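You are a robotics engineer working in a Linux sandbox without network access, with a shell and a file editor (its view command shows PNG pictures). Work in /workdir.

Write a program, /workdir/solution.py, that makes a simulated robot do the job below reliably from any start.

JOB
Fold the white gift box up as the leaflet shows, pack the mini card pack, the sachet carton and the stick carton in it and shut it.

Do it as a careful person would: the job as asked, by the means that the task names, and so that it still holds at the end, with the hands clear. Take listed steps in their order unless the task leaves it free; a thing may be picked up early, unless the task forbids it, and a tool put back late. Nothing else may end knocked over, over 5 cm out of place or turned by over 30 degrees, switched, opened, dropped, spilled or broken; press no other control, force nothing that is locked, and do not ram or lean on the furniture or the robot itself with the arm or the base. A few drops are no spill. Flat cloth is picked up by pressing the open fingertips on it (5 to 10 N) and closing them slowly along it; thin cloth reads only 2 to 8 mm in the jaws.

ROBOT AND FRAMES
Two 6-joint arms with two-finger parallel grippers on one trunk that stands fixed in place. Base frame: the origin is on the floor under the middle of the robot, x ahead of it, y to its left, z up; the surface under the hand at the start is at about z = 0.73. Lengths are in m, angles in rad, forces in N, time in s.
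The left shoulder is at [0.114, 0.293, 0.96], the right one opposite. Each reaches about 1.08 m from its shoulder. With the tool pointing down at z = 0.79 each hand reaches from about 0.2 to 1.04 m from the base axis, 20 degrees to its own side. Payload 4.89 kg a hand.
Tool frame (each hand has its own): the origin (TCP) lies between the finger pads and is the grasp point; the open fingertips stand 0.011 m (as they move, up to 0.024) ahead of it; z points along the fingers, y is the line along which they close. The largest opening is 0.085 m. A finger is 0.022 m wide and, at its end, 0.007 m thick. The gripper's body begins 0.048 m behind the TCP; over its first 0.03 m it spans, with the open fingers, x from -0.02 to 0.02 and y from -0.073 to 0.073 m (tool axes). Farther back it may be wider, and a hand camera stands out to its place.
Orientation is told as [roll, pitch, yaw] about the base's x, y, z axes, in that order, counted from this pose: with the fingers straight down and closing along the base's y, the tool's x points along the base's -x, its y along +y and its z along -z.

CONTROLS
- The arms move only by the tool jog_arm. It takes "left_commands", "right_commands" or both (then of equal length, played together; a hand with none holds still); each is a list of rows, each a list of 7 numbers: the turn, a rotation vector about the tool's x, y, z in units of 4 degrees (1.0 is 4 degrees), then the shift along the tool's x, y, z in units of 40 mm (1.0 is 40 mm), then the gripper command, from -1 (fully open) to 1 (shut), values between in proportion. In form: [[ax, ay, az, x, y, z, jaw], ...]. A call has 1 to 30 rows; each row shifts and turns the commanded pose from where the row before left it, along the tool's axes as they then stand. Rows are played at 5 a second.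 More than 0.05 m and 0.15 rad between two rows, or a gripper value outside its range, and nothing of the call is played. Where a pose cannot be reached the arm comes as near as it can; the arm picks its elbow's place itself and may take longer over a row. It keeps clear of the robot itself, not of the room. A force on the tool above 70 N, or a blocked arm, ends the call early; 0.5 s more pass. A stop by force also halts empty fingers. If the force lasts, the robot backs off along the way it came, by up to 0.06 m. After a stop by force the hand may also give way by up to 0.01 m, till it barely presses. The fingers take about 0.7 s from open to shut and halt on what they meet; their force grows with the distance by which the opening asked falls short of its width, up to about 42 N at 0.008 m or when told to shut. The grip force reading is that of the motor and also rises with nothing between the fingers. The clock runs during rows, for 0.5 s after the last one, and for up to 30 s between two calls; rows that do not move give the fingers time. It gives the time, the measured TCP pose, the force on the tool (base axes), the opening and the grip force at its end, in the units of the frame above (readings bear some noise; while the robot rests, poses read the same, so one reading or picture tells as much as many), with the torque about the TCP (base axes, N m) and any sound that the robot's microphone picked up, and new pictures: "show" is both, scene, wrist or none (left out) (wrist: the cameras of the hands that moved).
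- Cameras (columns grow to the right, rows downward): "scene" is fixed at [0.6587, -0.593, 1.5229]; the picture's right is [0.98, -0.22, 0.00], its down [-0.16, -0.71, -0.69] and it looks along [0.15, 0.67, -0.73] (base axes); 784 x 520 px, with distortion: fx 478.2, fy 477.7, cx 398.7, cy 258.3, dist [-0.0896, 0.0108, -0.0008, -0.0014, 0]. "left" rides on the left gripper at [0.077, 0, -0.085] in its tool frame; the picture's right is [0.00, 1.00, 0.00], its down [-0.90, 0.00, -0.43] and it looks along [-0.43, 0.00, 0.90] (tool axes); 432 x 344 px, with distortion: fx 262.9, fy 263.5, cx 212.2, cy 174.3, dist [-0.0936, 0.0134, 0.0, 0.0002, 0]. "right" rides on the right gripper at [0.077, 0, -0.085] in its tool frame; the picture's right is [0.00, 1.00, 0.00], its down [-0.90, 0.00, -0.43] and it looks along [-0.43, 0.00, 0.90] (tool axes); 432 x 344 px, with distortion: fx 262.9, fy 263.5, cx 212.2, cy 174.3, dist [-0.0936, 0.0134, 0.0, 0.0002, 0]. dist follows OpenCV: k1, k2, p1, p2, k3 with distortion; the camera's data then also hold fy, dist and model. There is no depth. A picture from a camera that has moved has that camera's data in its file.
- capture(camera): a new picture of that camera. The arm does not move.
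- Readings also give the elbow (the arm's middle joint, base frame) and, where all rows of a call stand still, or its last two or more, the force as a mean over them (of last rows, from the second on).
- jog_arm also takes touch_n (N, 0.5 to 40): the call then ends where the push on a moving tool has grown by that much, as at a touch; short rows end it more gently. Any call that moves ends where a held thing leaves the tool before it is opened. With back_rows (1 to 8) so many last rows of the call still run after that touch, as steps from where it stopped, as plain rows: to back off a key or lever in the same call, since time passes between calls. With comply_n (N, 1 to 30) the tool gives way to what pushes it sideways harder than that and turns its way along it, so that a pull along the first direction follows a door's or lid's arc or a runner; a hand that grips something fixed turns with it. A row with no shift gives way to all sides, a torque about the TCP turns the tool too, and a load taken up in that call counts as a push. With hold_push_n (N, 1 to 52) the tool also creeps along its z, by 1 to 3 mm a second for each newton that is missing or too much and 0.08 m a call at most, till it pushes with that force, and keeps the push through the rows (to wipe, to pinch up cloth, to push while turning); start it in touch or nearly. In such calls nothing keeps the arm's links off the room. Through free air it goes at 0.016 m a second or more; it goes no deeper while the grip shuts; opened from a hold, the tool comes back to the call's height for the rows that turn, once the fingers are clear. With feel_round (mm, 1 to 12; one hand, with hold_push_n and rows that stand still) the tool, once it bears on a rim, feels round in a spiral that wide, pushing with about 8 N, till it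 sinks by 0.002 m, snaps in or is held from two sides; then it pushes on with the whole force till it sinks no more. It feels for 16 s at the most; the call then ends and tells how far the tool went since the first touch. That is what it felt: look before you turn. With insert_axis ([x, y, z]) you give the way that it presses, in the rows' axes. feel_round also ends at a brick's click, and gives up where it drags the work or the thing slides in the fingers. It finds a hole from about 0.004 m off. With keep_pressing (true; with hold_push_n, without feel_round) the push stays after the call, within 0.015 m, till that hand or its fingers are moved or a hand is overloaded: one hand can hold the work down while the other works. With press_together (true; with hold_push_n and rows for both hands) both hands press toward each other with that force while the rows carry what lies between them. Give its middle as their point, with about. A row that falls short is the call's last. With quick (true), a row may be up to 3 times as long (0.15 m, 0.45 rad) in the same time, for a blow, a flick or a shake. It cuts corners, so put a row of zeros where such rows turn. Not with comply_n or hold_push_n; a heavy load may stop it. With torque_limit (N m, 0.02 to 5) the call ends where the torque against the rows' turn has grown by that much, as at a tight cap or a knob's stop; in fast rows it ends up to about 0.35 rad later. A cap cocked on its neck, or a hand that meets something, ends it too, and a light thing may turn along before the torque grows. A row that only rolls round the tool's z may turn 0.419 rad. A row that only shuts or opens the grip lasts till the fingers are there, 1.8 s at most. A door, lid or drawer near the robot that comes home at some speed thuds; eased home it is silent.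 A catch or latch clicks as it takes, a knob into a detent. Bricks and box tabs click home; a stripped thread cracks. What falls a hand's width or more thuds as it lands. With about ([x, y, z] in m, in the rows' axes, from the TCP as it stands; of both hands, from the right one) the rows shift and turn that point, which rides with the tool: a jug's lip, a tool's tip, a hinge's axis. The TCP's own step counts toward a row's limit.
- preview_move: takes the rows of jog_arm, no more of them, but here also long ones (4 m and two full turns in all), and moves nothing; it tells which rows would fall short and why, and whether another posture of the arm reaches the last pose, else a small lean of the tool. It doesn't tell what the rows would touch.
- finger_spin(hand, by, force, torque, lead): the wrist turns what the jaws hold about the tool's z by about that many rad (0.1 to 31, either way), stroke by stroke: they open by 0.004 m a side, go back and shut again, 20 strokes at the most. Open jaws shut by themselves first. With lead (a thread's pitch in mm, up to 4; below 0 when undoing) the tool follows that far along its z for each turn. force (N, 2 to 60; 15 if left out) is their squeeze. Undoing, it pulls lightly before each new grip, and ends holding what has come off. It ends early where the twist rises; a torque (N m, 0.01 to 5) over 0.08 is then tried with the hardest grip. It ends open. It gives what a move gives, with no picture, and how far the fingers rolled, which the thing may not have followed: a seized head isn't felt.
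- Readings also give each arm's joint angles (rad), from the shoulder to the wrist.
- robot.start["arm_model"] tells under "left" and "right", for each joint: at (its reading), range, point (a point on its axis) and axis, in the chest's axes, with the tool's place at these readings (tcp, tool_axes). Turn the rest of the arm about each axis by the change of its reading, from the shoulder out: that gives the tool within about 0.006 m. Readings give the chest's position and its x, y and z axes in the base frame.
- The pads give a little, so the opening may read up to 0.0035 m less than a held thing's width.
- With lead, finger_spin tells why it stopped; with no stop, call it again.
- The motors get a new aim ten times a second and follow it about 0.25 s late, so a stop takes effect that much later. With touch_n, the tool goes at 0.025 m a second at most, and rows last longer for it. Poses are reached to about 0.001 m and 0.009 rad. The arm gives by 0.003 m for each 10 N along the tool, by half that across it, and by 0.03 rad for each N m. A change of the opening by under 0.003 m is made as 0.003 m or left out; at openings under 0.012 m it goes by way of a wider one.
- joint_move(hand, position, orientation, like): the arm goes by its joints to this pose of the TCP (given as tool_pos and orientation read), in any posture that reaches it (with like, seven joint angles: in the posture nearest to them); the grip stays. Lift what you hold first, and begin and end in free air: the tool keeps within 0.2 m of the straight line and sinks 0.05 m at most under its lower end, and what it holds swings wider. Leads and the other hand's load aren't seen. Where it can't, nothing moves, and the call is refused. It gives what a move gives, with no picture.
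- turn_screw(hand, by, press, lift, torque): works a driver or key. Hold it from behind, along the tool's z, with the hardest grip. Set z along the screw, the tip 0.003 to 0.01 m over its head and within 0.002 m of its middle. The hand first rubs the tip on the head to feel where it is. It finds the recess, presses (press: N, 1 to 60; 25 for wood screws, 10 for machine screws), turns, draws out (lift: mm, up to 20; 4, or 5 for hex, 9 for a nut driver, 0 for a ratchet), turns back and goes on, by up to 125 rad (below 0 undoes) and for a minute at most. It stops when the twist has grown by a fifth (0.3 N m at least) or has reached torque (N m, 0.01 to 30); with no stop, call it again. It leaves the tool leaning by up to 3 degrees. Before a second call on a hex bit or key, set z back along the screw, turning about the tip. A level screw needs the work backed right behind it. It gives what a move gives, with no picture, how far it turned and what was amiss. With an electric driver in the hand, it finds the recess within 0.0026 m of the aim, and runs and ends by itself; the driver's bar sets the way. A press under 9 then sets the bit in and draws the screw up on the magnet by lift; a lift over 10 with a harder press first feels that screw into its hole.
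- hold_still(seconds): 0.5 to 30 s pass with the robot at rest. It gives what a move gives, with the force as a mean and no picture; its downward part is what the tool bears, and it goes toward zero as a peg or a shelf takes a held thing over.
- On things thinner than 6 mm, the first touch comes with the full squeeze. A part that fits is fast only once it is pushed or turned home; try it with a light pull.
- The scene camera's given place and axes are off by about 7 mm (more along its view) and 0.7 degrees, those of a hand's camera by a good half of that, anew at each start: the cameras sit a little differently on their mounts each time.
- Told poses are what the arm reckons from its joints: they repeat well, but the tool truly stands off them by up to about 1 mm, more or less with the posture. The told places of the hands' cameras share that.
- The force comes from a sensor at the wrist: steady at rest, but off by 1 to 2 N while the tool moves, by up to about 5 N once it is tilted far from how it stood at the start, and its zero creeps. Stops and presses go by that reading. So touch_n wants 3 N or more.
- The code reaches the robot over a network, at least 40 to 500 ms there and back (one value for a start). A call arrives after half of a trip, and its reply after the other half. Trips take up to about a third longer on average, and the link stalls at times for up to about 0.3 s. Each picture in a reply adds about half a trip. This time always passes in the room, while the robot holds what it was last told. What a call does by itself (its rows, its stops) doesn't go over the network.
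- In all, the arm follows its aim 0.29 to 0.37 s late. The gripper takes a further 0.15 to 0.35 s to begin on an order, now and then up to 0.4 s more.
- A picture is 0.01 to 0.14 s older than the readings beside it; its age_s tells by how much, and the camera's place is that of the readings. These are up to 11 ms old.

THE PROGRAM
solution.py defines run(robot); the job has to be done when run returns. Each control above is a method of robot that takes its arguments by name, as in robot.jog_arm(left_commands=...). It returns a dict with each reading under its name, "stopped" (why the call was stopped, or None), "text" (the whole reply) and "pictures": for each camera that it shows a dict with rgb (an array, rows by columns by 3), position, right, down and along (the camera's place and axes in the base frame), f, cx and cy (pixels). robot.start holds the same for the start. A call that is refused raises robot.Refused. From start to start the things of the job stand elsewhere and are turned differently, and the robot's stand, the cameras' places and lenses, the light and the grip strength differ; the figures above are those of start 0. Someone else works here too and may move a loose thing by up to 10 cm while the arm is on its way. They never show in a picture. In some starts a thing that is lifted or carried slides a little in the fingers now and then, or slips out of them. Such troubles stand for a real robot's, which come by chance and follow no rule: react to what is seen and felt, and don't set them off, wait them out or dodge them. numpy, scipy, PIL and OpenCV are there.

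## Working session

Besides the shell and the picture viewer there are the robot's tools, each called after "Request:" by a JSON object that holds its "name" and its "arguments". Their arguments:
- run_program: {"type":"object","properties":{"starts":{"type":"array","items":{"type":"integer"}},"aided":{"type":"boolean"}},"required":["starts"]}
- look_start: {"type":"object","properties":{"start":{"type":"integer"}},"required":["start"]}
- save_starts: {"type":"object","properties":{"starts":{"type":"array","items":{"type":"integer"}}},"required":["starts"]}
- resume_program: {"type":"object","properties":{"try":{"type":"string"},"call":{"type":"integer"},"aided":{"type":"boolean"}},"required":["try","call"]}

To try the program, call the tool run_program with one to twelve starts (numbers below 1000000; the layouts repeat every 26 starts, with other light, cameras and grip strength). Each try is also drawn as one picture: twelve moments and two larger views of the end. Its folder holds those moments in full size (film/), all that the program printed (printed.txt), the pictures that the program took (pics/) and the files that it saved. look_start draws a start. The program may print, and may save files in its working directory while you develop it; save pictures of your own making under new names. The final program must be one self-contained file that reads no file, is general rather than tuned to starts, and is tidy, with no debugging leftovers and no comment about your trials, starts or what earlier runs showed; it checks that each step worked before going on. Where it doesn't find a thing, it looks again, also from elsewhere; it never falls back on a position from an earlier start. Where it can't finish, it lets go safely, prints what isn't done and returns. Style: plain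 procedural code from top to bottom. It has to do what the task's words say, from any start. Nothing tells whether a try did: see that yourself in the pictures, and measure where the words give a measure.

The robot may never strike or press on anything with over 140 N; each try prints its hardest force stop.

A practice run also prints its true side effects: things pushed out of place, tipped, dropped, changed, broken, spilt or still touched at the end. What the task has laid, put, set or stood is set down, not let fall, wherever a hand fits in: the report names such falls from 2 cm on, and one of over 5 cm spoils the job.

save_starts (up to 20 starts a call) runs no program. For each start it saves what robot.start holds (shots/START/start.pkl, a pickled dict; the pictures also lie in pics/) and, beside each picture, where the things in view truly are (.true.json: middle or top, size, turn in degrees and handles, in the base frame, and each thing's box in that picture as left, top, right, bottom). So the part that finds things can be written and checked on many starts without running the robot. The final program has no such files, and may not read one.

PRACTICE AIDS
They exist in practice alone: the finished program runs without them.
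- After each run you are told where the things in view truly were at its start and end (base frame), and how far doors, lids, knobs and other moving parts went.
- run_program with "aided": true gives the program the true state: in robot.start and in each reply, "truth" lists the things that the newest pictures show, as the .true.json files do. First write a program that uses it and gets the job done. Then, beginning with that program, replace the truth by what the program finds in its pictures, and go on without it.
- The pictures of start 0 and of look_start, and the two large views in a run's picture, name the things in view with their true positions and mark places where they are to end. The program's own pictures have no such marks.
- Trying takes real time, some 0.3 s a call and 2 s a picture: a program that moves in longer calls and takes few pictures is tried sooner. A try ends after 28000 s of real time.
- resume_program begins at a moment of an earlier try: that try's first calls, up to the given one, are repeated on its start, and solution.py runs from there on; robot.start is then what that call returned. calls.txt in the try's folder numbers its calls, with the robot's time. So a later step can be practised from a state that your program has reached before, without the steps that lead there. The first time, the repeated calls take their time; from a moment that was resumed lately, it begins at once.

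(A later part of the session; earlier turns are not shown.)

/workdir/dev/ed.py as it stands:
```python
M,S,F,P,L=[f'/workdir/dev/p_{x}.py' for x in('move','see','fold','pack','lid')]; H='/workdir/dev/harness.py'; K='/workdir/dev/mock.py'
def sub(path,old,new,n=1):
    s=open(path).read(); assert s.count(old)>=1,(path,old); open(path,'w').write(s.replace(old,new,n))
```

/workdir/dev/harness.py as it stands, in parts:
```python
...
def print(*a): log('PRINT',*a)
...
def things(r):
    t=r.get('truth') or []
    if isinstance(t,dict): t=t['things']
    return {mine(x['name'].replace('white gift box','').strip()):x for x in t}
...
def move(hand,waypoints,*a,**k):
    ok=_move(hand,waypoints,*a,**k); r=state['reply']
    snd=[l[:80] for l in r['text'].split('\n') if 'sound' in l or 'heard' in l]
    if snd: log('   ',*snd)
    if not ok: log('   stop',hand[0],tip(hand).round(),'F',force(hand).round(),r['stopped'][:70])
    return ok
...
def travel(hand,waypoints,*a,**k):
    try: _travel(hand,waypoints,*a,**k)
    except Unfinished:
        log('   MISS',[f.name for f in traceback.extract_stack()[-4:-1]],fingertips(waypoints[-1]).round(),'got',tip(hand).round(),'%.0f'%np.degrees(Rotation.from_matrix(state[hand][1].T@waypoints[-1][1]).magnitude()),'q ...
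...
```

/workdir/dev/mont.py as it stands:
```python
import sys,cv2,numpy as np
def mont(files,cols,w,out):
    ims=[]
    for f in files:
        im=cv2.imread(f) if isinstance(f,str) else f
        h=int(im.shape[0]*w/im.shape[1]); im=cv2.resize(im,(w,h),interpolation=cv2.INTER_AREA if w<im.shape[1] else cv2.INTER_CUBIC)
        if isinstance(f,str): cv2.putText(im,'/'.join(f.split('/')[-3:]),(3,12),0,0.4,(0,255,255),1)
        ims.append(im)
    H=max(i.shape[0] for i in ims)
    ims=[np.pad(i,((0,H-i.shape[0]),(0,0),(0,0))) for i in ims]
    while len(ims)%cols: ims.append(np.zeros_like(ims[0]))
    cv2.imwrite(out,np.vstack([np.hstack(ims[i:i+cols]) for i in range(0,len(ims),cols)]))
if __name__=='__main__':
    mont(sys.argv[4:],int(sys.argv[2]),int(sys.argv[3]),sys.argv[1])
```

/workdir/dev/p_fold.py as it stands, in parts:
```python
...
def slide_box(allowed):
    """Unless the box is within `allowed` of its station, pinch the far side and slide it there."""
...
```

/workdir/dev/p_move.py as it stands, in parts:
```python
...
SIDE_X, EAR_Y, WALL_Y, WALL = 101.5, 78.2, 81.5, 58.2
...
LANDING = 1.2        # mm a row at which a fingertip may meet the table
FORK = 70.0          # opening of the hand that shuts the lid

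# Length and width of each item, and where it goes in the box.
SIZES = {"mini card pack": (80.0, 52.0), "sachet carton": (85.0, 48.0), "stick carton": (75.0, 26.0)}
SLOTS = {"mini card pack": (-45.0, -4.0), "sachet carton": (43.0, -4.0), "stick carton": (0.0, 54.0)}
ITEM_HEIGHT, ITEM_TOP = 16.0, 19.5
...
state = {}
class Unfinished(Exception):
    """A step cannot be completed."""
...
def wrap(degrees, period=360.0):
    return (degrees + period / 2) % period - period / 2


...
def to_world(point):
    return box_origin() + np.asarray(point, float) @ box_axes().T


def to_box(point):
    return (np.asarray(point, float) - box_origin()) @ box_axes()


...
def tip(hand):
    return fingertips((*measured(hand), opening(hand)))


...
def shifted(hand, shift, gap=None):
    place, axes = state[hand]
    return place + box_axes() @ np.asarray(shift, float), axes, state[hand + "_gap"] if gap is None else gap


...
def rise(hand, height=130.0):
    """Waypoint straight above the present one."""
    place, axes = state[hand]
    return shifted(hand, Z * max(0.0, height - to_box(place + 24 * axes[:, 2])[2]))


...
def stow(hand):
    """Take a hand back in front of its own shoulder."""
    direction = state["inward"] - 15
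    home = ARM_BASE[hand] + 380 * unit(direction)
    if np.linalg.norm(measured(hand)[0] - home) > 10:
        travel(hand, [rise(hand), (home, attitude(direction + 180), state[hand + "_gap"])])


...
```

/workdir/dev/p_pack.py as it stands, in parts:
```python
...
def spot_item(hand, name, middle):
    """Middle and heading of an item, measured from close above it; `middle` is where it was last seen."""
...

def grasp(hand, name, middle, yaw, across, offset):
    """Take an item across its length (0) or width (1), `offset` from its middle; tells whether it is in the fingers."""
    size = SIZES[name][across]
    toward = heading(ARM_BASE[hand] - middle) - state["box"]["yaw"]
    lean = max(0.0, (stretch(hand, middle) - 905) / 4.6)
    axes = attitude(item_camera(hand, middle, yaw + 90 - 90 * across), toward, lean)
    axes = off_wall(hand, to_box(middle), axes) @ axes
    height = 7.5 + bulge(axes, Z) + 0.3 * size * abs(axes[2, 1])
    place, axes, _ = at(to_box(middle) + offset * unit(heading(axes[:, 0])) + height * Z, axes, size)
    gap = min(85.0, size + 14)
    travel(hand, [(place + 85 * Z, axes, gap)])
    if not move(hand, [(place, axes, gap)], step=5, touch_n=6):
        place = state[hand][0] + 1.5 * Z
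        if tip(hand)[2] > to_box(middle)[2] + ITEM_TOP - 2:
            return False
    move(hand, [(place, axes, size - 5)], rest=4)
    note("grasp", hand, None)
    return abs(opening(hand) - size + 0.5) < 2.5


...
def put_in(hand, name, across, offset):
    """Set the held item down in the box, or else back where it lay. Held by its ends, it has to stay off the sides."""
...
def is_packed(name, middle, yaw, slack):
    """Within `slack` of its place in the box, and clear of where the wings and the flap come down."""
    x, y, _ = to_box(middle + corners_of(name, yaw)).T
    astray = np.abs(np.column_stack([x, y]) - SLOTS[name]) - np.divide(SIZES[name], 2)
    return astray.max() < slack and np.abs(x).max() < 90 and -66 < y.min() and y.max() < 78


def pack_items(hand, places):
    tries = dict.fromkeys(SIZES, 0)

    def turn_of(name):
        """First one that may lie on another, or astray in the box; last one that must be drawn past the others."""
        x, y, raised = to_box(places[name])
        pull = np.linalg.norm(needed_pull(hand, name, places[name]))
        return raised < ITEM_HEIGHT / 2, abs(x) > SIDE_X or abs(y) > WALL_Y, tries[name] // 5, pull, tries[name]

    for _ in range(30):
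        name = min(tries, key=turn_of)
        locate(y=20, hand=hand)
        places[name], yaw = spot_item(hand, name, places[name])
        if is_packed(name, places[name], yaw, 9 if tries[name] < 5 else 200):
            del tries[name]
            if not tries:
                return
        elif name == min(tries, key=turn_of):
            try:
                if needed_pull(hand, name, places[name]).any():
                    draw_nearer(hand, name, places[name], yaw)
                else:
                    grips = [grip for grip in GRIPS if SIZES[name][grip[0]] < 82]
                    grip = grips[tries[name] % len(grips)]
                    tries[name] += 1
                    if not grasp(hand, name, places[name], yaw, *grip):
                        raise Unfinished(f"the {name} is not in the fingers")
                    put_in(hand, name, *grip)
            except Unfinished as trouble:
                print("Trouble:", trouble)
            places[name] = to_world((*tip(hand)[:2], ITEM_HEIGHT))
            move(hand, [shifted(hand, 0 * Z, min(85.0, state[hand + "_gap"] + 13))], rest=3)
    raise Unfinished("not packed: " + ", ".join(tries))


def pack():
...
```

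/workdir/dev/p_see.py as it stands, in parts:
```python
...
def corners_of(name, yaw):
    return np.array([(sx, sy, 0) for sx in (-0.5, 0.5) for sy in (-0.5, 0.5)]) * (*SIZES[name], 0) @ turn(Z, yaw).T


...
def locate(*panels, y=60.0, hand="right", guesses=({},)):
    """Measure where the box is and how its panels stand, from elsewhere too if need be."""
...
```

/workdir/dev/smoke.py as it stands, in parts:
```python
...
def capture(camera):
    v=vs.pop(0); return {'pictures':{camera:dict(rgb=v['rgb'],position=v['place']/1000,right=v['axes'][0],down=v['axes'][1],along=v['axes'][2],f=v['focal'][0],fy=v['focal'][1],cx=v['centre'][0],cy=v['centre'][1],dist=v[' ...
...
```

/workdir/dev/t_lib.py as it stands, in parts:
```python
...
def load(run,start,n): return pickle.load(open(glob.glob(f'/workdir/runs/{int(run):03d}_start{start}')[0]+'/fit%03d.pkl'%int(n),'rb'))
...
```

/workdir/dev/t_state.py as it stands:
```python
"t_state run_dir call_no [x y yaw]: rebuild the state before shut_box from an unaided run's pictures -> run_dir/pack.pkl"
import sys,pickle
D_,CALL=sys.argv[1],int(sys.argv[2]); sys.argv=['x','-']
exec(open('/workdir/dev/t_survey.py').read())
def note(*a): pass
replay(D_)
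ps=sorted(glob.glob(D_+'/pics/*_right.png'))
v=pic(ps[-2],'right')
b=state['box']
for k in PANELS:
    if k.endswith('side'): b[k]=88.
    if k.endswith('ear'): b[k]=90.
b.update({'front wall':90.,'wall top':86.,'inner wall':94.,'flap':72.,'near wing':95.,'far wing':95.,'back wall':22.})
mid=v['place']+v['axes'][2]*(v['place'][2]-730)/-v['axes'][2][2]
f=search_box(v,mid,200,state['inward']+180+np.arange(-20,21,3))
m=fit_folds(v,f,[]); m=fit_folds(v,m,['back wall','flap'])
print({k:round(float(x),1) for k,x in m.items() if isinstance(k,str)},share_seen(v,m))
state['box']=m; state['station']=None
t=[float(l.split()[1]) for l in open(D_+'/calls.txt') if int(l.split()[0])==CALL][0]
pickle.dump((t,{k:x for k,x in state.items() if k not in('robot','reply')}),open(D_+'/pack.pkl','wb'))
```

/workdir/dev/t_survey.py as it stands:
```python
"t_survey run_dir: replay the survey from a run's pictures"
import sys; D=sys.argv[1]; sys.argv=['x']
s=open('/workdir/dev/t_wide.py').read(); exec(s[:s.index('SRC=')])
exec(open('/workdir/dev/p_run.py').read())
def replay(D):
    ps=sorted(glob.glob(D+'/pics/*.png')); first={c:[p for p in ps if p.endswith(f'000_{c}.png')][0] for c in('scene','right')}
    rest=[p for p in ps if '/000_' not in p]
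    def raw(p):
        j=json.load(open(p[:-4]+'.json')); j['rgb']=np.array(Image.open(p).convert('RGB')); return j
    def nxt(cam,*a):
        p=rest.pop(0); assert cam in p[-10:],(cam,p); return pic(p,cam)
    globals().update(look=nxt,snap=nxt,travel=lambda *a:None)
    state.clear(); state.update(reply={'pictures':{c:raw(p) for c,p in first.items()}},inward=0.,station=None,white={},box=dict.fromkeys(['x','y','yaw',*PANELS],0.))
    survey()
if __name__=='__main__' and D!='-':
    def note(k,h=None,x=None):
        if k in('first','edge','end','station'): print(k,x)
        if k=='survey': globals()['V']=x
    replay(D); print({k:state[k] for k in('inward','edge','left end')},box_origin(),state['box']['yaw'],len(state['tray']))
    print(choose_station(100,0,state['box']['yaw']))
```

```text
truly, at the end (base frame, m): white gift box middle [0.739, -0.033, 0.731], turned 180.0 degrees; mini card pack middle [0.785, -0.031, 0.741], turned 179.0 degrees; white gift box inside top [0.739, -0.035, 0.733], turned 180.0 degrees; sachet carton middle [0.695, -0.03, 0.741], turned -179.0 degrees; stick carton middle [0.736, -0.09, 0.741], turned 180.0 degrees; white gift box lid middle [0.739, -0.041, 0.79], turned to 91.5 degrees (shut 90.0, open 0.0); white gift box wall top middle [0.739, 0.045, 0.79], turned to 86.9 degrees (shut 90.0, open 0.0); white gift box left lid wing middle [0.835, -0.037, 0.768], turned to 93.8 degrees (shut 90.0, open 0.0); white gift box back wall middle [0.739, -0.116, 0.761], turned to 87.8 degrees (shut 90.0, open 0.0); white gift box lid flap middle [0.739, 0.037, 0.767], turned to 88.3 degrees (shut 90.0, open 0.0); white gift box left back ear middle [0.811, -0.112, 0.761], turned to 89.5 degrees (shut 90.0, open 0.0); white gift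 box left side middle [0.841, -0.034, 0.761], turned to 89.5 degrees (shut 90.0, open 0.0); white gift box inner wall middle [0.739, 0.041, 0.761], turned to 92.4 degrees (shut 90.0, open 0.0); white gift box right lid wing middle [0.644, -0.037, 0.768], turned to 93.9 degrees (shut 90.0, open 0.0); white gift box front wall middle [0.739, 0.048, 0.761], turned to 89.5 degrees (shut 90.0, open 0.0); white gift box right back ear middle [0.667, -0.112, 0.761], turned to 89.5 degrees (shut 90.0, open 0.0)
truly, parts that move: white gift box right back ear turns from 90 (shut) to 0 (open) degrees: 0 at the start, -38.7 to 155.7 on the way, 89.5 at the end; white gift box right lid wing turns from 90 (shut) to 0 (open) degrees: 0 at the start, 0 to 159.5 on the way, 93.9 at the end; white gift box right side turns from 90 (shut) to 0 (open) degrees: 0 at the start, 0 to 149.6 on the way, 89.4 at the end; white gift box back wall turns from 90 (shut) to 0 (open) degrees: -0 at the start, -0.1 to 90.4 on the way, 87.8 at the end; white gift box lid turns from 90 (shut) to 0 (open) degrees: 0 at the start, -0.6 to 91.8 on the way, 91.5 at the end; white gift box right front ear turns from 90 (shut) to 0 (open) degrees: -0 at the start, -38.8 to 156.1 on the way, 89.6 at the end; white gift box lid flap turns from 90 (shut) to 0 (open) degrees: -0 at the start, -0 to 132.9 on the way, 88.3 at the end; white gift box front wall turns from 90 (shut) to 0 (open) degrees: -0 at the start, -0 to 90.5 on the way, 89.5 at the end
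The box is folded, packed and shut.

start 9121: the program ran to its end; ended at 838 s after 293 calls; force stops 0; side effects: none; picture: runs/094_start9121/film.png
truly, at the start (base frame, m): white gift box middle [0.792, -0.005, 0.731], turned -176.0 degrees; mini card pack middle [0.787, 0.353, 0.742], turned 149.0 degrees; white gift box inside top [0.792, -0.007, 0.733], turned -176.0 degrees; sachet carton middle [0.746, 0.284, 0.742], turned 148.0 degrees; stick carton middle [0.821, 0.41, 0.742], turned 150.0 degrees; white gift box right back ear middle [0.67, -0.122, 0.731], turned to 0.0 degrees (shut 90.0, open 0.0); white gift box right lid wing middle [0.689, -0.233, 0.731], turned to 0.0 degrees (shut 90.0, open 0.0); white gift box right side middle [0.662, -0.015, 0.731], turned to 0.0 degrees (shut 90.0, open 0.0); white gift box back wall middle [0.8, -0.116, 0.731], turned to -0.0 degrees (shut 90.0, open 0.0); white gift box lid middle [0.808, -0.221, 0.731], turned to 0.0 degrees (shut 90.0, open 0.0); white gift box right front ear middle [0.654, 0.093, 0.731], turned to -0.0 degrees (shut 90.0, open 0.0); white gift box lid flap middle [0.815, -0.322, 0.731], turned to 0.0 degrees (shut 90.0, open 0.0); gift tray middle [0.781, 0.342, 0.736], turned 149.0 degrees; white gift box front wall middle [0.784, 0.105, 0.731], turned to -0.0 degrees (shut 90.0, open 0.0); white gift box left back ear middle [0.93, -0.103, 0.731], turned to 0.0 degrees (shut 90.0, open 0.0); white gift box left lid wing middle [0.927, -0.216, 0.731], turned to 0.0 degrees (shut 90.0, open 0.0)
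truly, at the end (base frame, m): white gift box middle [0.691, -0.031, 0.731], turned 180.0 degrees; mini card pack middle [0.734, -0.026, 0.741], turned -180.0 degrees; white gift box inside top [0.691, -0.033, 0.733], turned 180.0 degrees; sachet carton middle [0.648, -0.027, 0.741], turned -180.0 degrees; stick carton middle [0.69, -0.085, 0.741], turned 180.0 degrees; white gift box lid middle [0.691, -0.038, 0.789], turned to 92.4 degrees (shut 90.0, open 0.0); white gift box wall top middle [0.691, 0.047, 0.79], turned to 89.7 degrees (shut 90.0, open 0.0); white gift box left lid wing middle [0.786, -0.035, 0.767], turned to 94.5 degrees (shut 90.0, open 0.0); white gift box left side middle [0.793, -0.032, 0.761], turned to 89.4 degrees (shut 90.0, open 0.0); white gift box lid flap middle [0.691, 0.039, 0.764], turned to 87.5 degrees (shut 90.0, open 0.0); white gift box left back ear middle [0.763, -0.11, 0.761], turned to 89.5 degrees (shut 90.0, open 0.0); white gift box inner wall middle [0.691, 0.043, 0.761], turned to 89.5 degrees (shut 90.0, open 0.0); white gift box front wall middle [0.691, 0.05, 0.761], turned to 89.5 degrees (shut 90.0, open 0.0); white gift box back wall middle [0.691, -0.114, 0.761], turned to 87.8 degrees (shut 90.0, open 0.0); white gift box right lid wing middle [0.596, -0.035, 0.767], turned to 95.3 degrees (shut 90.0, open 0.0); white gift box right back ear middle [0.619, -0.11, 0.761], turned to 89.5 degrees (shut 90.0, open 0.0)
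truly, parts that move: white gift box right back ear turns from 90 (shut) to 0 (open) degrees: 0 at the start, -44 to 154.4 on the way, 89.5 at the end; white gift box right lid wing turns from 90 (shut) to 0 (open) degrees: 0 at the start, 0 to 161.6 on the way, 95.3 at the end; white gift box right side turns from 90 (shut) to 0 (open) degrees: 0 at the start, 0 to 151 on the way, 89.4 at the end; white gift box back wall turns from 90 (shut) to 0 (open) degrees: -0 at the start, -0.1 to 90.4 on the way, 87.8 at the end; white gift box lid turns from 90 (shut) to 0 (open) degrees: 0 at the start, -0.5 to 92.7 on the way, 92.4 at the end; white gift box right front ear turns from 90 (shut) to 0 (open) degrees: -0 at the start, -44.1 to 156 on the way, 89.6 at the end; white gift box lid flap turns from 90 (shut) to 0 (open) degrees: 0 at the start, 0 to 135.2 on the way, 87.5 at the end; white gift box front wall turns from 90 (shut) to 0 (open) degrees: -0 at the start, -0 to 90.4 on the way, 89.5 at the end
The box is folded, packed and shut.
```

```bash
cd /workdir; ls runs/094_start9116/pics | grep png | sed -n '20,50p' | tr '\n' ' '; sed -n '222,275p' runs/094_start9116/calls.txt | awk '{printf "%s:%s%s ",$1,$2,substr($4,1,1)}'; grep -l slipped runs/*/printed.txt runs/*/log.txt
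```

```text
235_right.png 249_right.png 256_right.png 257_scene.png 258_scene.png 259_scene.png 262_left.png 264_left.png 266_left.png 268_left.png 270_left.png 280_left.png 282_left.png 284_left.png 286_left.png 288_left.png 290_left.png 298_left.png 300_left.png 302_left.png 304_left.png 306_left.png 308_left.png 318_left.png 320_left.png 322_left.png 324_left.png 326_left.png 328_left.png 333_left.png 335_left.png 222:746.6c 223:748.8j 224:749.1c 225:754.3j 226:759.9j 227:762.3j 228:768.4j 229:773.2j 230:775.4j 231:778.0j 232:779.4j 233:779.7c 234:782.8j 235:783.2c 236:785.3j 237:785.7c 238:788.7j 239:789.1c 240:793.3j 241:793.7c 242:795.7j 243:796.1c 244:801.3j 245:805.9j 246:808.3j 247:813.6j 248:815.8j 249:818.4j 250:818.8c 251:821.9j 252:822.2c 253:824.4j 254:824.8c 255:827.9j 256:828.3c 257:832.8j 258:833.1c 259:835.1j 260:835.5c 261:840.8j 262:845.4j 263:848.0j 264:854.7j 265:859.5j 266:861.5j 267:864.1j 268:865.5j 269:865.9c 270:869.0j 271:869.4c 272:871.4j 273:871.8c 274:874.9j 275:875.2c runs/077_start120/printed.txt
runs/079_start123/printed.txt
runs/081_start5224/printed.txt
runs/085_start7814/printed.txt
runs/085_start7817/printed.txt
runs/085_start7818/printed.txt
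runs/094_start9116/printed.txt
runs/047_start35/log.txt
runs/051_start30/log.txt
runs/069_start67/log.txt
```

```bash
cd /workdir && P=runs/094_start9116/pics; L=$(ls $P/*_left.png | tail -1); python dev/mont.py /tmp/m.png 4 330 $P/{308,318,320,322,324,328,333}_left.png $L
```

```text
(no output)
```

View /tmp/m.png

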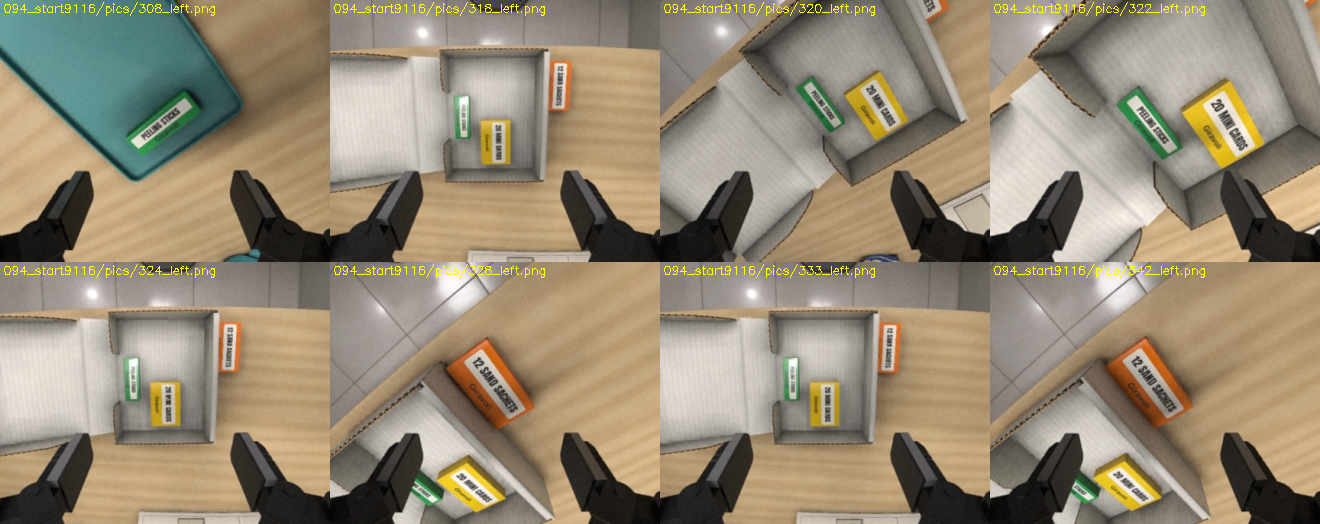

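```bash
cd /workdir && python - <<'EOF'
import glob,sys
sys.path.insert(0,'dev'); from mont import mont
out=[]
for r in '077_start120 079_start123 081_start5224 085_start7814 085_start7817 085_start7818 094_start9116'.split():
    c=[l.split() for l in open(f'runs/{r}/calls.txt')]
    pics=sorted(p for p in glob.glob(f'runs/{r}/pics/*.png') if '/000_' not in p)
    caps=[i for i,l in enumerate(c) if l[3]=='capture']
    assert len(caps)==len(pics)
    sc=[k for k,p in enumerate(pics) if 'scene' in p][1]
    n=0
    for k in range(sc+1,len(caps)-1):
        seg=c[caps[k-1]:caps[k]]
        if len(seg)>=6 and n<5:
            d=[round(float(b[1])-float(a[1]),1) for a,b in zip(seg,seg[1:])]; n+=1
            print(r[4:],pics[k][-13:-4],d)
EOF
```

```text
start120 /258_left [4.8, 4.2, 2.1, 5.8, 4.8, 1.6, 2.3]
start120 /277_left [4.5, 4.3, 2.0, 5.4, 1.7, 2.0]
start120 /290_left [2.3, 4.5, 2.3, 1.8, 4.5, 2.3, 2.2]
start120 /302_left [2.2, 4.2, 2.3, 1.7, 4.7, 1.8, 2.5]
start120 /321_left [4.8, 4.2, 2.3, 6.3, 4.6, 1.9, 2.3]
start123 /256_left [1.6, 4.3, 2.0, 4.5, 1.7, 2.1]
start123 /275_left [1.5, 4.3, 2.1, 5.1, 4.4, 2.1, 2.3]
start123 /294_left [1.6, 4.1, 2.2, 6.3, 4.7, 1.9, 2.3]
start123 /323_left [2.8, 4.1, 2.1, 2.6, 3.8, 1.1, 1.9, 4.3]
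start123 /335_left [2.1, 4.3, 2.1, 1.7, 4.7, 1.9, 2.3]
start5224 /257_left [2.1, 4.8, 2.7, 6.1, 5.2, 2.1, 2.8]
start5224 /277_left [1.9, 4.7, 2.5, 5.7, 4.9, 2.2, 2.7, 1.5]
start5224 /295_left [2.2, 4.5, 2.4, 7.2, 2.3, 2.5]
start7814 /263_left [2.7, 4.3, 2.1, 6.0, 4.5, 2.0, 2.3, 1.1]
start7814 /283_left [2.7, 4.3, 2.1, 5.4, 4.5, 2.0, 2.3, 1.1]
start7814 /301_left [2.7, 4.3, 2.1, 2.0, 1.9, 3.9]
start7814 /312_left [2.5, 4.1, 2.2, 3.9, 1.9, 2.7]
start7814 /323_left [2.5, 4.3, 1.7, 2.6, 4.2]
start7817 /258_left [2.9, 4.3, 2.5, 5.1, 5.0, 2.1, 2.5]
start7817 /277_left [2.9, 4.3, 2.5, 5.1, 4.9, 2.1, 2.5]
start7817 /296_left [3.4, 2.0, 1.8, 1.1, 1.3, 2.1, 4.1]
start7817 /307_left [2.6, 4.5, 2.5, 4.2, 2.1, 2.5]
start7817 /320_left [2.6, 4.5, 2.5, 3.3, 4.7, 2.4, 2.5]
start7818 /261_left [2.3, 4.6, 2.4, 4.6, 2.3, 2.5]
start7818 /281_left [1.6, 4.6, 2.7, 5.2, 4.8, 2.2, 2.6, 1.4]
start7818 /301_left [2.3, 4.4, 2.6, 6.7, 5.0, 2.0, 2.6]
start7818 /320_left [2.2, 4.6, 2.4, 3.2, 5.0, 2.2, 2.7]
start9116 /280_left [5.2, 5.6, 2.4, 6.1, 4.8, 2.2, 2.6, 1.4]
start9116 /298_left [5.2, 4.6, 2.4, 5.3, 2.2, 2.6]
start9116 /318_left [5.3, 4.6, 2.6, 6.7, 4.8, 2.0, 2.6, 1.4]
```

```bash
cd /workdir/runs && python ../dev/mont.py /tmp/m.png 4 330 077_start120/pics/277_left.png 079_start123/pics/256_left.png 081_start5224/pics/295_left.png 085_start7814/pics/301_left.png 085_start7814/pics/312_left.png 085_start7817/pics/307_left.png 085_start7818/pics/261_left.png 094_start9116/pics/298_left.png
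```

```text
(no output)
```

View /tmp/m.png

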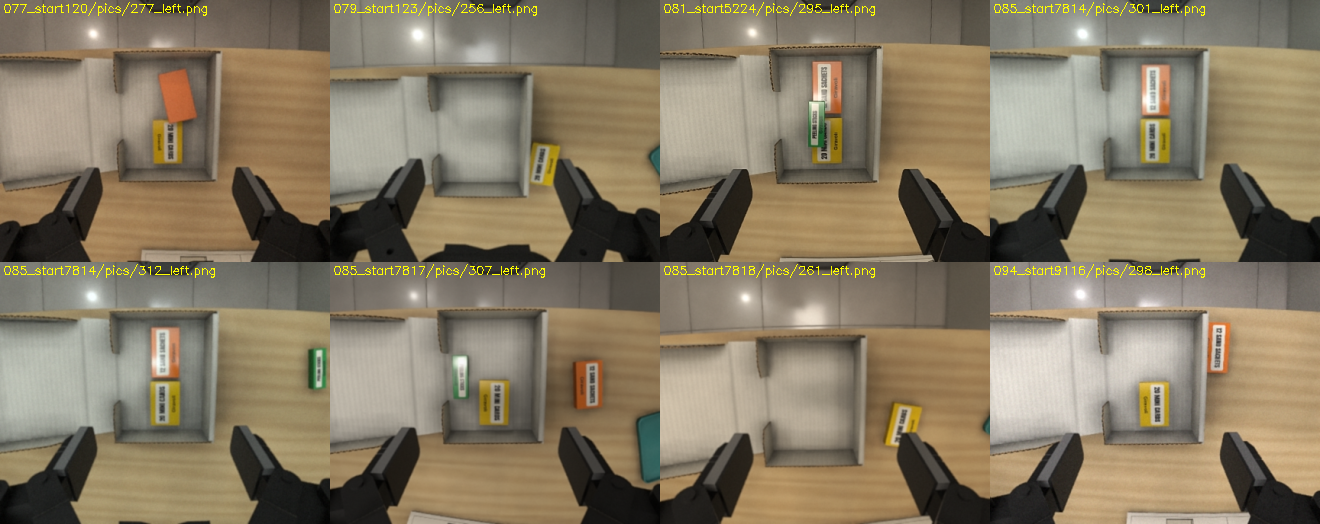

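```bash
cd /workdir
python - <<'EOF'
exec(open('dev/ed.py').read())
sub(P,'''def grasp(hand, name, middle, yaw, across, offset):''','''def lacking_room(name, middle, yaw):
    """How much too near to the front wall an item lies, outside the box, for a finger to get between them."""
    x, y, _ = to_box(middle + corners_of(name, yaw)).T
    in_front = y.mean() < -WALL_Y and x.min() < SIDE_X and x.max() > -SIDE_X
    return max(0.0, y.max() + WALL_Y + FINGER_ROOM) if in_front else 0.0


def make_room(hand, lacking):
    """Slide the box away from an item that has fallen against it."""
    stow("left")
    state["station"] = to_world((0, lacking + 12, 0)), state["box"]["yaw"]
    slide_box(4)
    if hand == "left":
        stow("right")


def grasp(hand, name, middle, yaw, across, offset):''')
sub(M,'''FORK = 70.0          # opening of the hand that shuts the lid
''','''FORK = 70.0          # opening of the hand that shuts the lid
FINGER_ROOM = 28.0   # that a grasping finger needs between an item and a wall
''')
sub(P,'''    tries = dict.fromkeys(SIZES, 0)
''','''    """Put each item in its place and look at it there. One that has fallen is picked up and set down again."""
    tries, set_down = dict.fromkeys(places, 0), set()
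''')
sub(P,'''        if is_packed(name, places[name], yaw, 9 if tries[name] < 5 else 200):
            del tries[name]
            if not tries:
                return
        elif name == min(tries, key=turn_of):
''','''        stubborn = tries[name] >= 5
        if (name in set_down or stubborn) and is_packed(name, places[name], yaw, 200 if stubborn else 9):
            del tries[name]
            if not tries:
                return
        elif lacking := lacking_room(name, places[name], yaw):
            make_room(hand, lacking)
        elif name == min(tries, key=turn_of):
            set_down.discard(name)
''')
sub(P,'''                    put_in(hand, name, *grip)
''','''                    put_in(hand, name, *grip)
                    set_down.add(name)
''')
s=open('dev/t_state.py').read()
s=s.replace("v=pic(ps[-2],'right')","v=pic(ps[-1] if len(glob.glob(D_+'/pics/*_left.png'))>3 and 'Stopped: not packed' in open(D_+'/printed.txt').read() else ps[-2],'right')")
open('dev/t_state.py','w').write(s)
EOF
python dev/t_state.py runs/094_start9116 267
cat > dev/extra.py <<'EOF'

def unstick():
    travel('left',[rise('left',200)]); stow('left'); locate(y=20)
EOF
dev/mk unstick,pack,shut_box 94 pack s=9116 v=0
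```

```text
{'x': 691.1, 'y': -31.4, 'yaw': 180.4, 'base': 0.0, 'front wall': 89.6, 'wall top': 86.0, 'inner wall': 94.0, 'back wall': 21.4, 'lid': 0.0, 'flap': 72.0, 'near side': 89.5, 'near wing': 91.7, 'near front ear': 90.0, 'near back ear': 90.9, 'far side': 89.8, 'far wing': 92.9, 'far front ear': 90.0, 'far back ear': 87.8} 0.9099066943044597
resume 094_start9116 ['267', '864.1', 's', 'jog_arm']
```

Request:
{"name": "resume_program", "arguments": {"try": "094_start9116", "call": 267, "aided": true}}

```text
start 9116: the program ran to its end; ended at 1129 s after 118 calls; force stops 0; side effects: none; picture: runs/095_start9116/film.png
truly, at the start (base frame, m): white gift box middle [0.779, 0.104, 0.731], turned 165.0 degrees; mini card pack middle [0.727, 0.496, 0.742], turned 94.0 degrees; white gift box inside top [0.778, 0.103, 0.733], turned 165.0 degrees; sachet carton middle [0.647, 0.491, 0.742], turned 93.0 degrees; stick carton middle [0.794, 0.5, 0.742], turned 95.0 degrees; gift tray middle [0.715, 0.496, 0.736], turned 94.0 degrees; white gift box right lid wing middle [0.606, -0.077, 0.731], turned to 0.0 degrees (shut 90.0, open 0.0); white gift box right back ear middle [0.625, 0.034, 0.731], turned to 0.0 degrees (shut 90.0, open 0.0); white gift box right front ear middle [0.68, 0.242, 0.731], turned to -0.0 degrees (shut 90.0, open 0.0); white gift box right side middle [0.652, 0.138, 0.731], turned to 0.0 degrees (shut 90.0, open 0.0); white gift box lid middle [0.723, -0.104, 0.731], turned to 0.0 degrees (shut 90.0, open 0.0); white gift box back wall middle [0.75, -0.003, 0.731], turned to -0.0 degrees (shut 90.0, open 0.0); white gift box lid flap middle [0.696, -0.202, 0.731], turned to 0.0 degrees (shut 90.0,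 open 0.0); white gift box inner wall middle [0.824, 0.273, 0.731], turned to -0.0 degrees (shut 90.0, open 0.0); white gift box wall top middle [0.816, 0.243, 0.731], turned to -0.0 degrees (shut 90.0, open 0.0)
truly, at the end (base frame, m): white gift box middle [0.692, -0.066, 0.731], turned 180.0 degrees; mini card pack middle [0.738, -0.06, 0.741], turned -1.0 degrees; sachet carton middle [0.652, -0.061, 0.741], turned 0.0 degrees; stick carton middle [0.693, -0.12, 0.741], turned 0.0 degrees; white gift box lid middle [0.692, -0.073, 0.788], turned to 93.1 degrees (shut 90.0, open 0.0); white gift box wall top middle [0.692, 0.013, 0.789], turned to 91.1 degrees (shut 90.0, open 0.0); white gift box left lid wing middle [0.787, -0.07, 0.766], turned to 95.3 degrees (shut 90.0, open 0.0); white gift box left side middle [0.794, -0.066, 0.761], turned to 89.7 degrees (shut 90.0, open 0.0); white gift box left back ear middle [0.764, -0.144, 0.761], turned to 89.5 degrees (shut 90.0, open 0.0); white gift box lid flap middle [0.692, 0.004, 0.762], turned to 86.7 degrees (shut 90.0, open 0.0); white gift box left front ear middle [0.764, 0.013, 0.761], turned to 89.6 degrees (shut 90.0, open 0.0); white gift box inner wall middle [0.692, 0.009, 0.761], turned to 88.2 degrees (shut 90.0, open 0.0); white gift box back wall middle [0.692, -0.148, 0.761], turned to 87.9 degrees (shut 90.0, open 0.0); white gift box front wall middle [0.692, 0.016, 0.761], turned to 89.5 degrees (shut 90.0, open 0.0); white gift box right lid wing middle [0.597, -0.07, 0.766], turned to 94.8 degrees (shut 90.0, open 0.0); white gift box right front ear middle [0.62, 0.013, 0.761], turned to 89.6 degrees (shut 90.0, open 0.0)
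truly, parts that move: white gift box right lid wing turns from 90 (shut) to 0 (open) degrees: 0 at the start, 0 to 160.4 on the way, 94.8 at the end; white gift box right back ear turns from 90 (shut) to 0 (open) degrees: 0 at the start, -30 to 156.1 on the way, 89.5 at the end; white gift box right front ear turns from 90 (shut) to 0 (open) degrees: -0 at the start, -30 to 153.8 on the way, 89.6 at the end; white gift box right side turns from 90 (shut) to 0 (open) degrees: 0 at the start, 0 to 147.5 on the way, 89.5 at the end; white gift box lid turns from 90 (shut) to 0 (open) degrees: 0 at the start, -0.5 to 93.1 on the way, 93.1 at the end; white gift box back wall turns from 90 (shut) to 0 (open) degrees: -0 at the start, -0.3 to 90.4 on the way, 87.9 at the end; white gift box lid flap turns from 90 (shut) to 0 (open) degrees: 0 at the start, 0 to 138.4 on the way, 86.7 at the end; white gift box inner wall turns from 90 (shut) to 0 (open) degrees: -0 at the start, -0 to 109.3 on the way, 88.2 at the end
```

```bash
cd /workdir && grep -v "^ item.* none\|^ fit" runs/095_start9116/log.txt | cut -c1-130
```

```text
== unstick t864 10:10:40 cpu1
== pack t875 10:10:42 cpu1
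 item2 mini s [-48.  -3.] r1.3 err [ 1.2 -0.3] 1 z741
 item5 sach r [  54. -112.] r5.7 err [-2.   4.7] -5 z738
 item7 stic s [-3. 55.] r1.2 err [ 1.8 -0.4] 0 z741
 item9 mini r [-46.  -3.] r0.5 err [-0.5  0.4] 1 z741
 item10 mini r [-46.  -4.] r0.7 err [-1.   0.6] 1 z741
grasp r t919 [-45.  -3.   8.] e [0.3 0.3 0.7] F [ 0. -0.  0.] w52.1 
set r t925 [-44.  -5.   8.] e [ 0.6 -0.4  3.4] F [1. 0. 3.] w52.1 
 item12 mini r [-46.  -5.] r0.6 err [-0.2  0.9] 1 z741
 item13 mini r [-45.  -5.] r0.7 err [-0.8  0.9] 1 z741
 item15 stic r [-1. 55.] r0.4 err [-0.1  0.3] -1 z741
 item16 stic r [-1. 54.] r0.5 err [-0.6  1.1] -1 z741
grasp r t955 [-2. 54.  8.] e [-0.7 -0.   0.8] F [-0. -1.  3.] w25.7 
   stop r [-1. 54.  9.] F [-0. -1.  0.] stopped in row 19 (right hand): the force on the tool changed by as mu
set r t962 [-1. 54.  9.] e [0. 0. 0.] F [-0. -1.  0.] w25.7 
 item18 stic r [-1. 53.] r0.5 err [0.2 0.8] 0 z741
 item19 stic r [ 0. 53.] r0.6 err [-0.5  1.1] 0 z741
 item21 sach r [  53. -110.] r0.9 err [-1.3  2.1] 1 z738
 item22 sach r [  53. -110.] r1.5 err [-2.1  2.3] 1 z738
 item25 sach r [  53. -145.] r0.4 err [-1.2  0.6] -1 z738
 item26 sach r [  54. -145.] r0.9 err [-1.9  0.9] -1 z738
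grasp r t1018 [  53. -146.    8.] e [-0.5 -0.8  0.9] F [0. 0. 0.] w47.1 
   stop r [42. -5. 11.] F [-0.  0.  1.] stopped in row 19 (right hand): the force on the tool changed by as mu
set r t1026 [42. -5. 11.] e [0. 0. 0.] F [-0.  0.  1.] w47.7 
 item28 sach r [39. -4.] r0.6 err [1.3 0.5] 0 z741
 item29 sach r [40. -5.] r0.6 err [0.4 1.3] -1 z741
== shut_box t1038 10:11:34 cpu4
DONE t1129 10:12:10
```

```bash
cd /workdir && mkdir -p bak/wip6 && cp dev/p_*.py bak/wip6/ && cat > dev/drops.py <<'EOF'

import random
def truth_of(name,hand):
    r=state['robot'].capture(camera='scene'); t=things(r).get(name)
    if not t: t=things(state['robot'].capture(camera=hand)).get(name)
    return 'unseen' if not t else '%s yaw%.0f'%(to_box(1000*np.array(t['centre'])).round(),wrap(t['yaw']-state['box']['yaw'],180))
def drop(hand,name,y):
    locate(y=20,hand=hand)
    m,yaw=spot_item(hand,name,to_world((*SLOTS[name],0)))
    if not grasp(hand,name,m,yaw,1,0.): raise Unfinished('test grasp')
    place,axes=state[hand]; gap=state[hand+'_gap']; x=SLOTS[name][0]
    def wp(x,y,g):
        p=to_box(place); return to_world((x,y,p[2]+73)),axes,g
    move(hand,[rise(hand,78),wp(x+random.uniform(-20,20),y-100,gap)],step=25,rest=1)
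    _move(hand,[wp(x,y,gap),wp(x,y+50,gap+16)],step=25,rest=2)
    state[hand+'_gap']=gap
    places={name:to_world((*tip(hand)[:2],ITEM_HEIGHT))}
    move(hand,[shifted(hand,0*Z,min(85.,gap+13))],rest=3)
    locate(y=20,hand=hand)
    log('DROP',name,y,'->',truth_of(name,hand),'t%.0f'%state['reply']['time'])
    state['robot'].capture(camera=hand)
    try: pack_items(hand,places)
    finally: log('END',truth_of(name,hand),'t%.0f'%state['reply']['time'])
def drops():
    for k in range(NDROPS):
        name=random.choice(list(SIZES)); drop(HAND,name,round(random.uniform(*YS)))
EOF
(cat dev/drops.py; echo "HAND='left'; NDROPS=5; YS=(-160,-70)") > dev/extra.py; dev/mk drops 76 pack s=54 v=0; python -c "
import pickle;t,s=pickle.load(open('runs/076_start54/pack.pkl','rb'));print(s['white'].keys(),s['inward'],s['box']['x'],s['box']['y'])"
```

```text
Traceback (most recent call last):
  File "/workdir/dev/mk", line 9, in <module>
    d=glob.glob(f'runs/{int(a[1]):03d}_start'+o.get('s','*'))[0]; t,st=pickle.load(open(f'{d}/{a[2]}.pkl','rb')); saved=pickle.dumps(st)
                                                                                   ~~~~^^^^^^^^^^^^^^^^^^^^^^^^
FileNotFoundError: [Errno 2] No such file or directory: 'runs/076_start54/pack.pkl'
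Traceback (most recent call last):
  File "<string>", line 2, in <module>
    import pickle;t,s=pickle.load(open('runs/076_start54/pack.pkl','rb'));print(s['white'].keys(),s['inward'],s['box']['x'],s['box']['y'])
                                  ~~~~^^^^^^^^^^^^^^^^^^^^^^^^^^^^^^^^^^
FileNotFoundError: [Errno 2] No such file or directory: 'runs/076_start54/pack.pkl'
```

```bash
cd /workdir && python - <<'EOF'
import pickle,glob
for f in sorted(glob.glob('runs/0[679]*/pack.pkl')):
    t,s=pickle.load(open(f,'rb')); print(f[5:-9],list(s['white'])[2:],round(s['inward']),round(s['box']['x']),round(s['box']['y']),end=' | ')
EOF
```

```text
063_start30 [] -45 653 -321 | 068_start43 ['left'] 0 690 -33 | 069_start52 ['left'] 0 692 -33 | 069_start57 ['left'] 0 689 -33 | 069_start59 ['left'] 0 741 -36 | 069_start63 ['left'] 0 690 -34 | 069_start64 ['left'] 0 689 -35 | 069_start65 ['left'] 0 739 -36 | 069_start67 ['left'] 0 690 -36 | 069_start68 ['left'] 0 687 -33 | 070_start54 [] -45 652 -322 | 070_start55 [] -45 653 -320 | 070_start56 [] -45 655 -321 | 070_start61 [] -45 652 -323 | 070_start72 [] -45 560 -412 | 070_start74 [] -45 653 -321 | 070_start77 ['left'] 0 691 -32 | 070_start79 [] -45 589 -455 | 078_start111 ['left'] 0 740 -33 | 078_start92 ['left'] 0 690 -31 | 094_start9116 [] 0 691 -31 | 095_start9116 [] 0 692 -68 | 
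```

```bash
cd /workdir; dev/mk drops 69 pack s=57 v=0
```

```text
resume 069_start57 ['258', '744.8', 's', 'hold_still']
```

Request:
{"name": "resume_program", "arguments": {"try": "069_start57", "call": 258, "aided": true}}

```text
start 57: the program ran to its end; ended at 1888 s after 684 calls; force stops 0; side effects: none; picture: runs/096_start57/film.png
truly, at the start (base frame, m): white gift box middle [0.778, -0.005, 0.731], turned 180.0 degrees; mini card pack middle [0.794, 0.345, 0.742], turned -166.0 degrees; white gift box inside top [0.778, -0.006, 0.733], turned 180.0 degrees; sachet carton middle [0.814, 0.267, 0.742], turned -167.0 degrees; stick carton middle [0.777, 0.41, 0.742], turned -165.0 degrees; white gift box right back ear middle [0.647, -0.112, 0.731], turned to 0.0 degrees (shut 90.0, open 0.0); white gift box right lid wing middle [0.658, -0.224, 0.731], turned to 0.0 degrees (shut 90.0, open 0.0); white gift box back wall middle [0.778, -0.115, 0.731], turned to -0.0 degrees (shut 90.0, open 0.0); white gift box right side middle [0.647, -0.005, 0.731], turned to 0.0 degrees (shut 90.0, open 0.0); white gift box lid middle [0.778, -0.221, 0.731], turned to 0.0 degrees (shut 90.0, open 0.0); white gift box lid flap middle [0.778, -0.322, 0.731], turned to 0.0 degrees (shut 90.0, open 0.0); gift tray middle [0.797, 0.333, 0.736], turned -166.0 degrees; white gift box right front ear middle [0.648, 0.103, 0.731], turned to -0.0 degrees (shut 90.0, open 0.0); white gift box left lid wing middle [0.897, -0.224, 0.731], turned to 0.0 degrees (shut 90.0, open 0.0); white gift box left back ear middle [0.908, -0.112, 0.731], turned to 0.0 degrees (shut 90.0, open 0.0); white gift box front wall middle [0.778, 0.106, 0.731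], turned to -0.0 degrees (shut 90.0, open 0.0)
truly, at the end (base frame, m): white gift box middle [0.687, -0.142, 0.731], turned 180.0 degrees; mini card pack middle [0.71, -0.109, 0.741], turned 180.0 degrees; white gift box inside top [0.687, -0.144, 0.733], turned 180.0 degrees; sachet carton middle [0.632, -0.137, 0.749], turned -178.0 degrees; stick carton middle [0.688, -0.194, 0.741], turned 180.0 degrees; white gift box right side middle [0.586, -0.142, 0.761], turned to 89.3 degrees (shut 90.0, open 0.0); white gift box wall top middle [0.688, -0.064, 0.79], turned to 87.7 degrees (shut 90.0, open 0.0); white gift box right front ear middle [0.615, -0.063, 0.761], turned to 89.6 degrees (shut 90.0, open 0.0); white gift box inner wall middle [0.688, -0.067, 0.761], turned to 91.6 degrees (shut 90.0, open 0.0); white gift box right back ear middle [0.615, -0.22, 0.761], turned to 89.7 degrees (shut 90.0, open 0.0); white gift box front wall middle [0.688, -0.06, 0.761], turned to 89.5 degrees (shut 90.0, open 0.0); white gift box back wall middle [0.687, -0.251, 0.743], turned to 23.0 degrees (shut 90.0, open 0.0); white gift box left back ear middle [0.759, -0.221, 0.761], turned to 88.9 degrees (shut 90.0, open 0.0); white gift box left side middle [0.789, -0.143, 0.761], turned to 89.7 degrees (shut 90.0, open 0.0); white gift box right lid wing middle [0.591, -0.342, 0.805], turned to 95.1 degrees (shut 90.0, open 0.0); white gift box lid middle [0.686, -0.348, 0.783], turned to -0.7 degrees (shut 90.0, open 0.0)
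truly, parts that move: white gift box right back ear turns from 90 (shut) to 0 (open) degrees: 0 at the start, -47 to 154.9 on the way, 89.7 at the end; white gift box right lid wing turns from 90 (shut) to 0 (open) degrees: 0 at the start, 0 to 161.2 on the way, 95.1 at the end; white gift box back wall turns from 90 (shut) to 0 (open) degrees: -0 at the start, -0.1 to 65.8 on the way, 23 at the end; white gift box right side turns from 90 (shut) to 0 (open) degrees: 0 at the start, 0 to 151.7 on the way, 89.3 at the end; white gift box lid turns from 90 (shut) to 0 (open) degrees: 0 at the start, -0.7 to 5.5 on the way, -0.7 at the end; white gift box lid flap turns from 90 (shut) to 0 (open) degrees: 0 at the start, 0 to 134.6 on the way, 78.9 at the end; white gift box right front ear turns from 90 (shut) to 0 (open) degrees: -0 at the start, -47 to 158 on the way, 89.6 at the end; white gift box left lid wing turns from 90 (shut) to 0 (open) degrees: 0 at the start, 0 to 160 on the way, 94.2 at the end
```

```bash
cd /workdir && grep -v "^ item\|^ fit\|^grasp\|^set\|stop l" runs/096_start57/log.txt | cut -c1-150 | uniq -c
```

```text
      1 == drops t745 10:18:11 cpu1
      1 DROP stick carton -136 -> [  -1. -126.    8.] yaw-3 t774
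      2 PRINT Trouble: the stick carton is not in the fingers
      1 END [ 1. 55. 11.] yaw-0 t848
      1 DROP sachet carton -148 -> [  43. -134.    8.] yaw2 t876
      1 END [41. -4. 11.] yaw0 t943
      1 DROP mini card pack -101 -> [ -42. -101.   26.] yaw1 t971
     17 PRINT Trouble: the mini card pack is not in the fingers
      1 END [-27. -15.  39.] yaw0 t1668
      1 DROP stick carton -152 -> [  -1. -130.    8.] yaw4 t1696
      1 PRINT Trouble: the stick carton is not in the fingers
      1 END [-2. 54. 11.] yaw0 t1750
      1 DROP sachet carton -143 -> [  42. -107.    8.] yaw-1 t1778
      1 END [55. -3. 19.] yaw2 t1886
      1 DONE t1888 10:24:33
```

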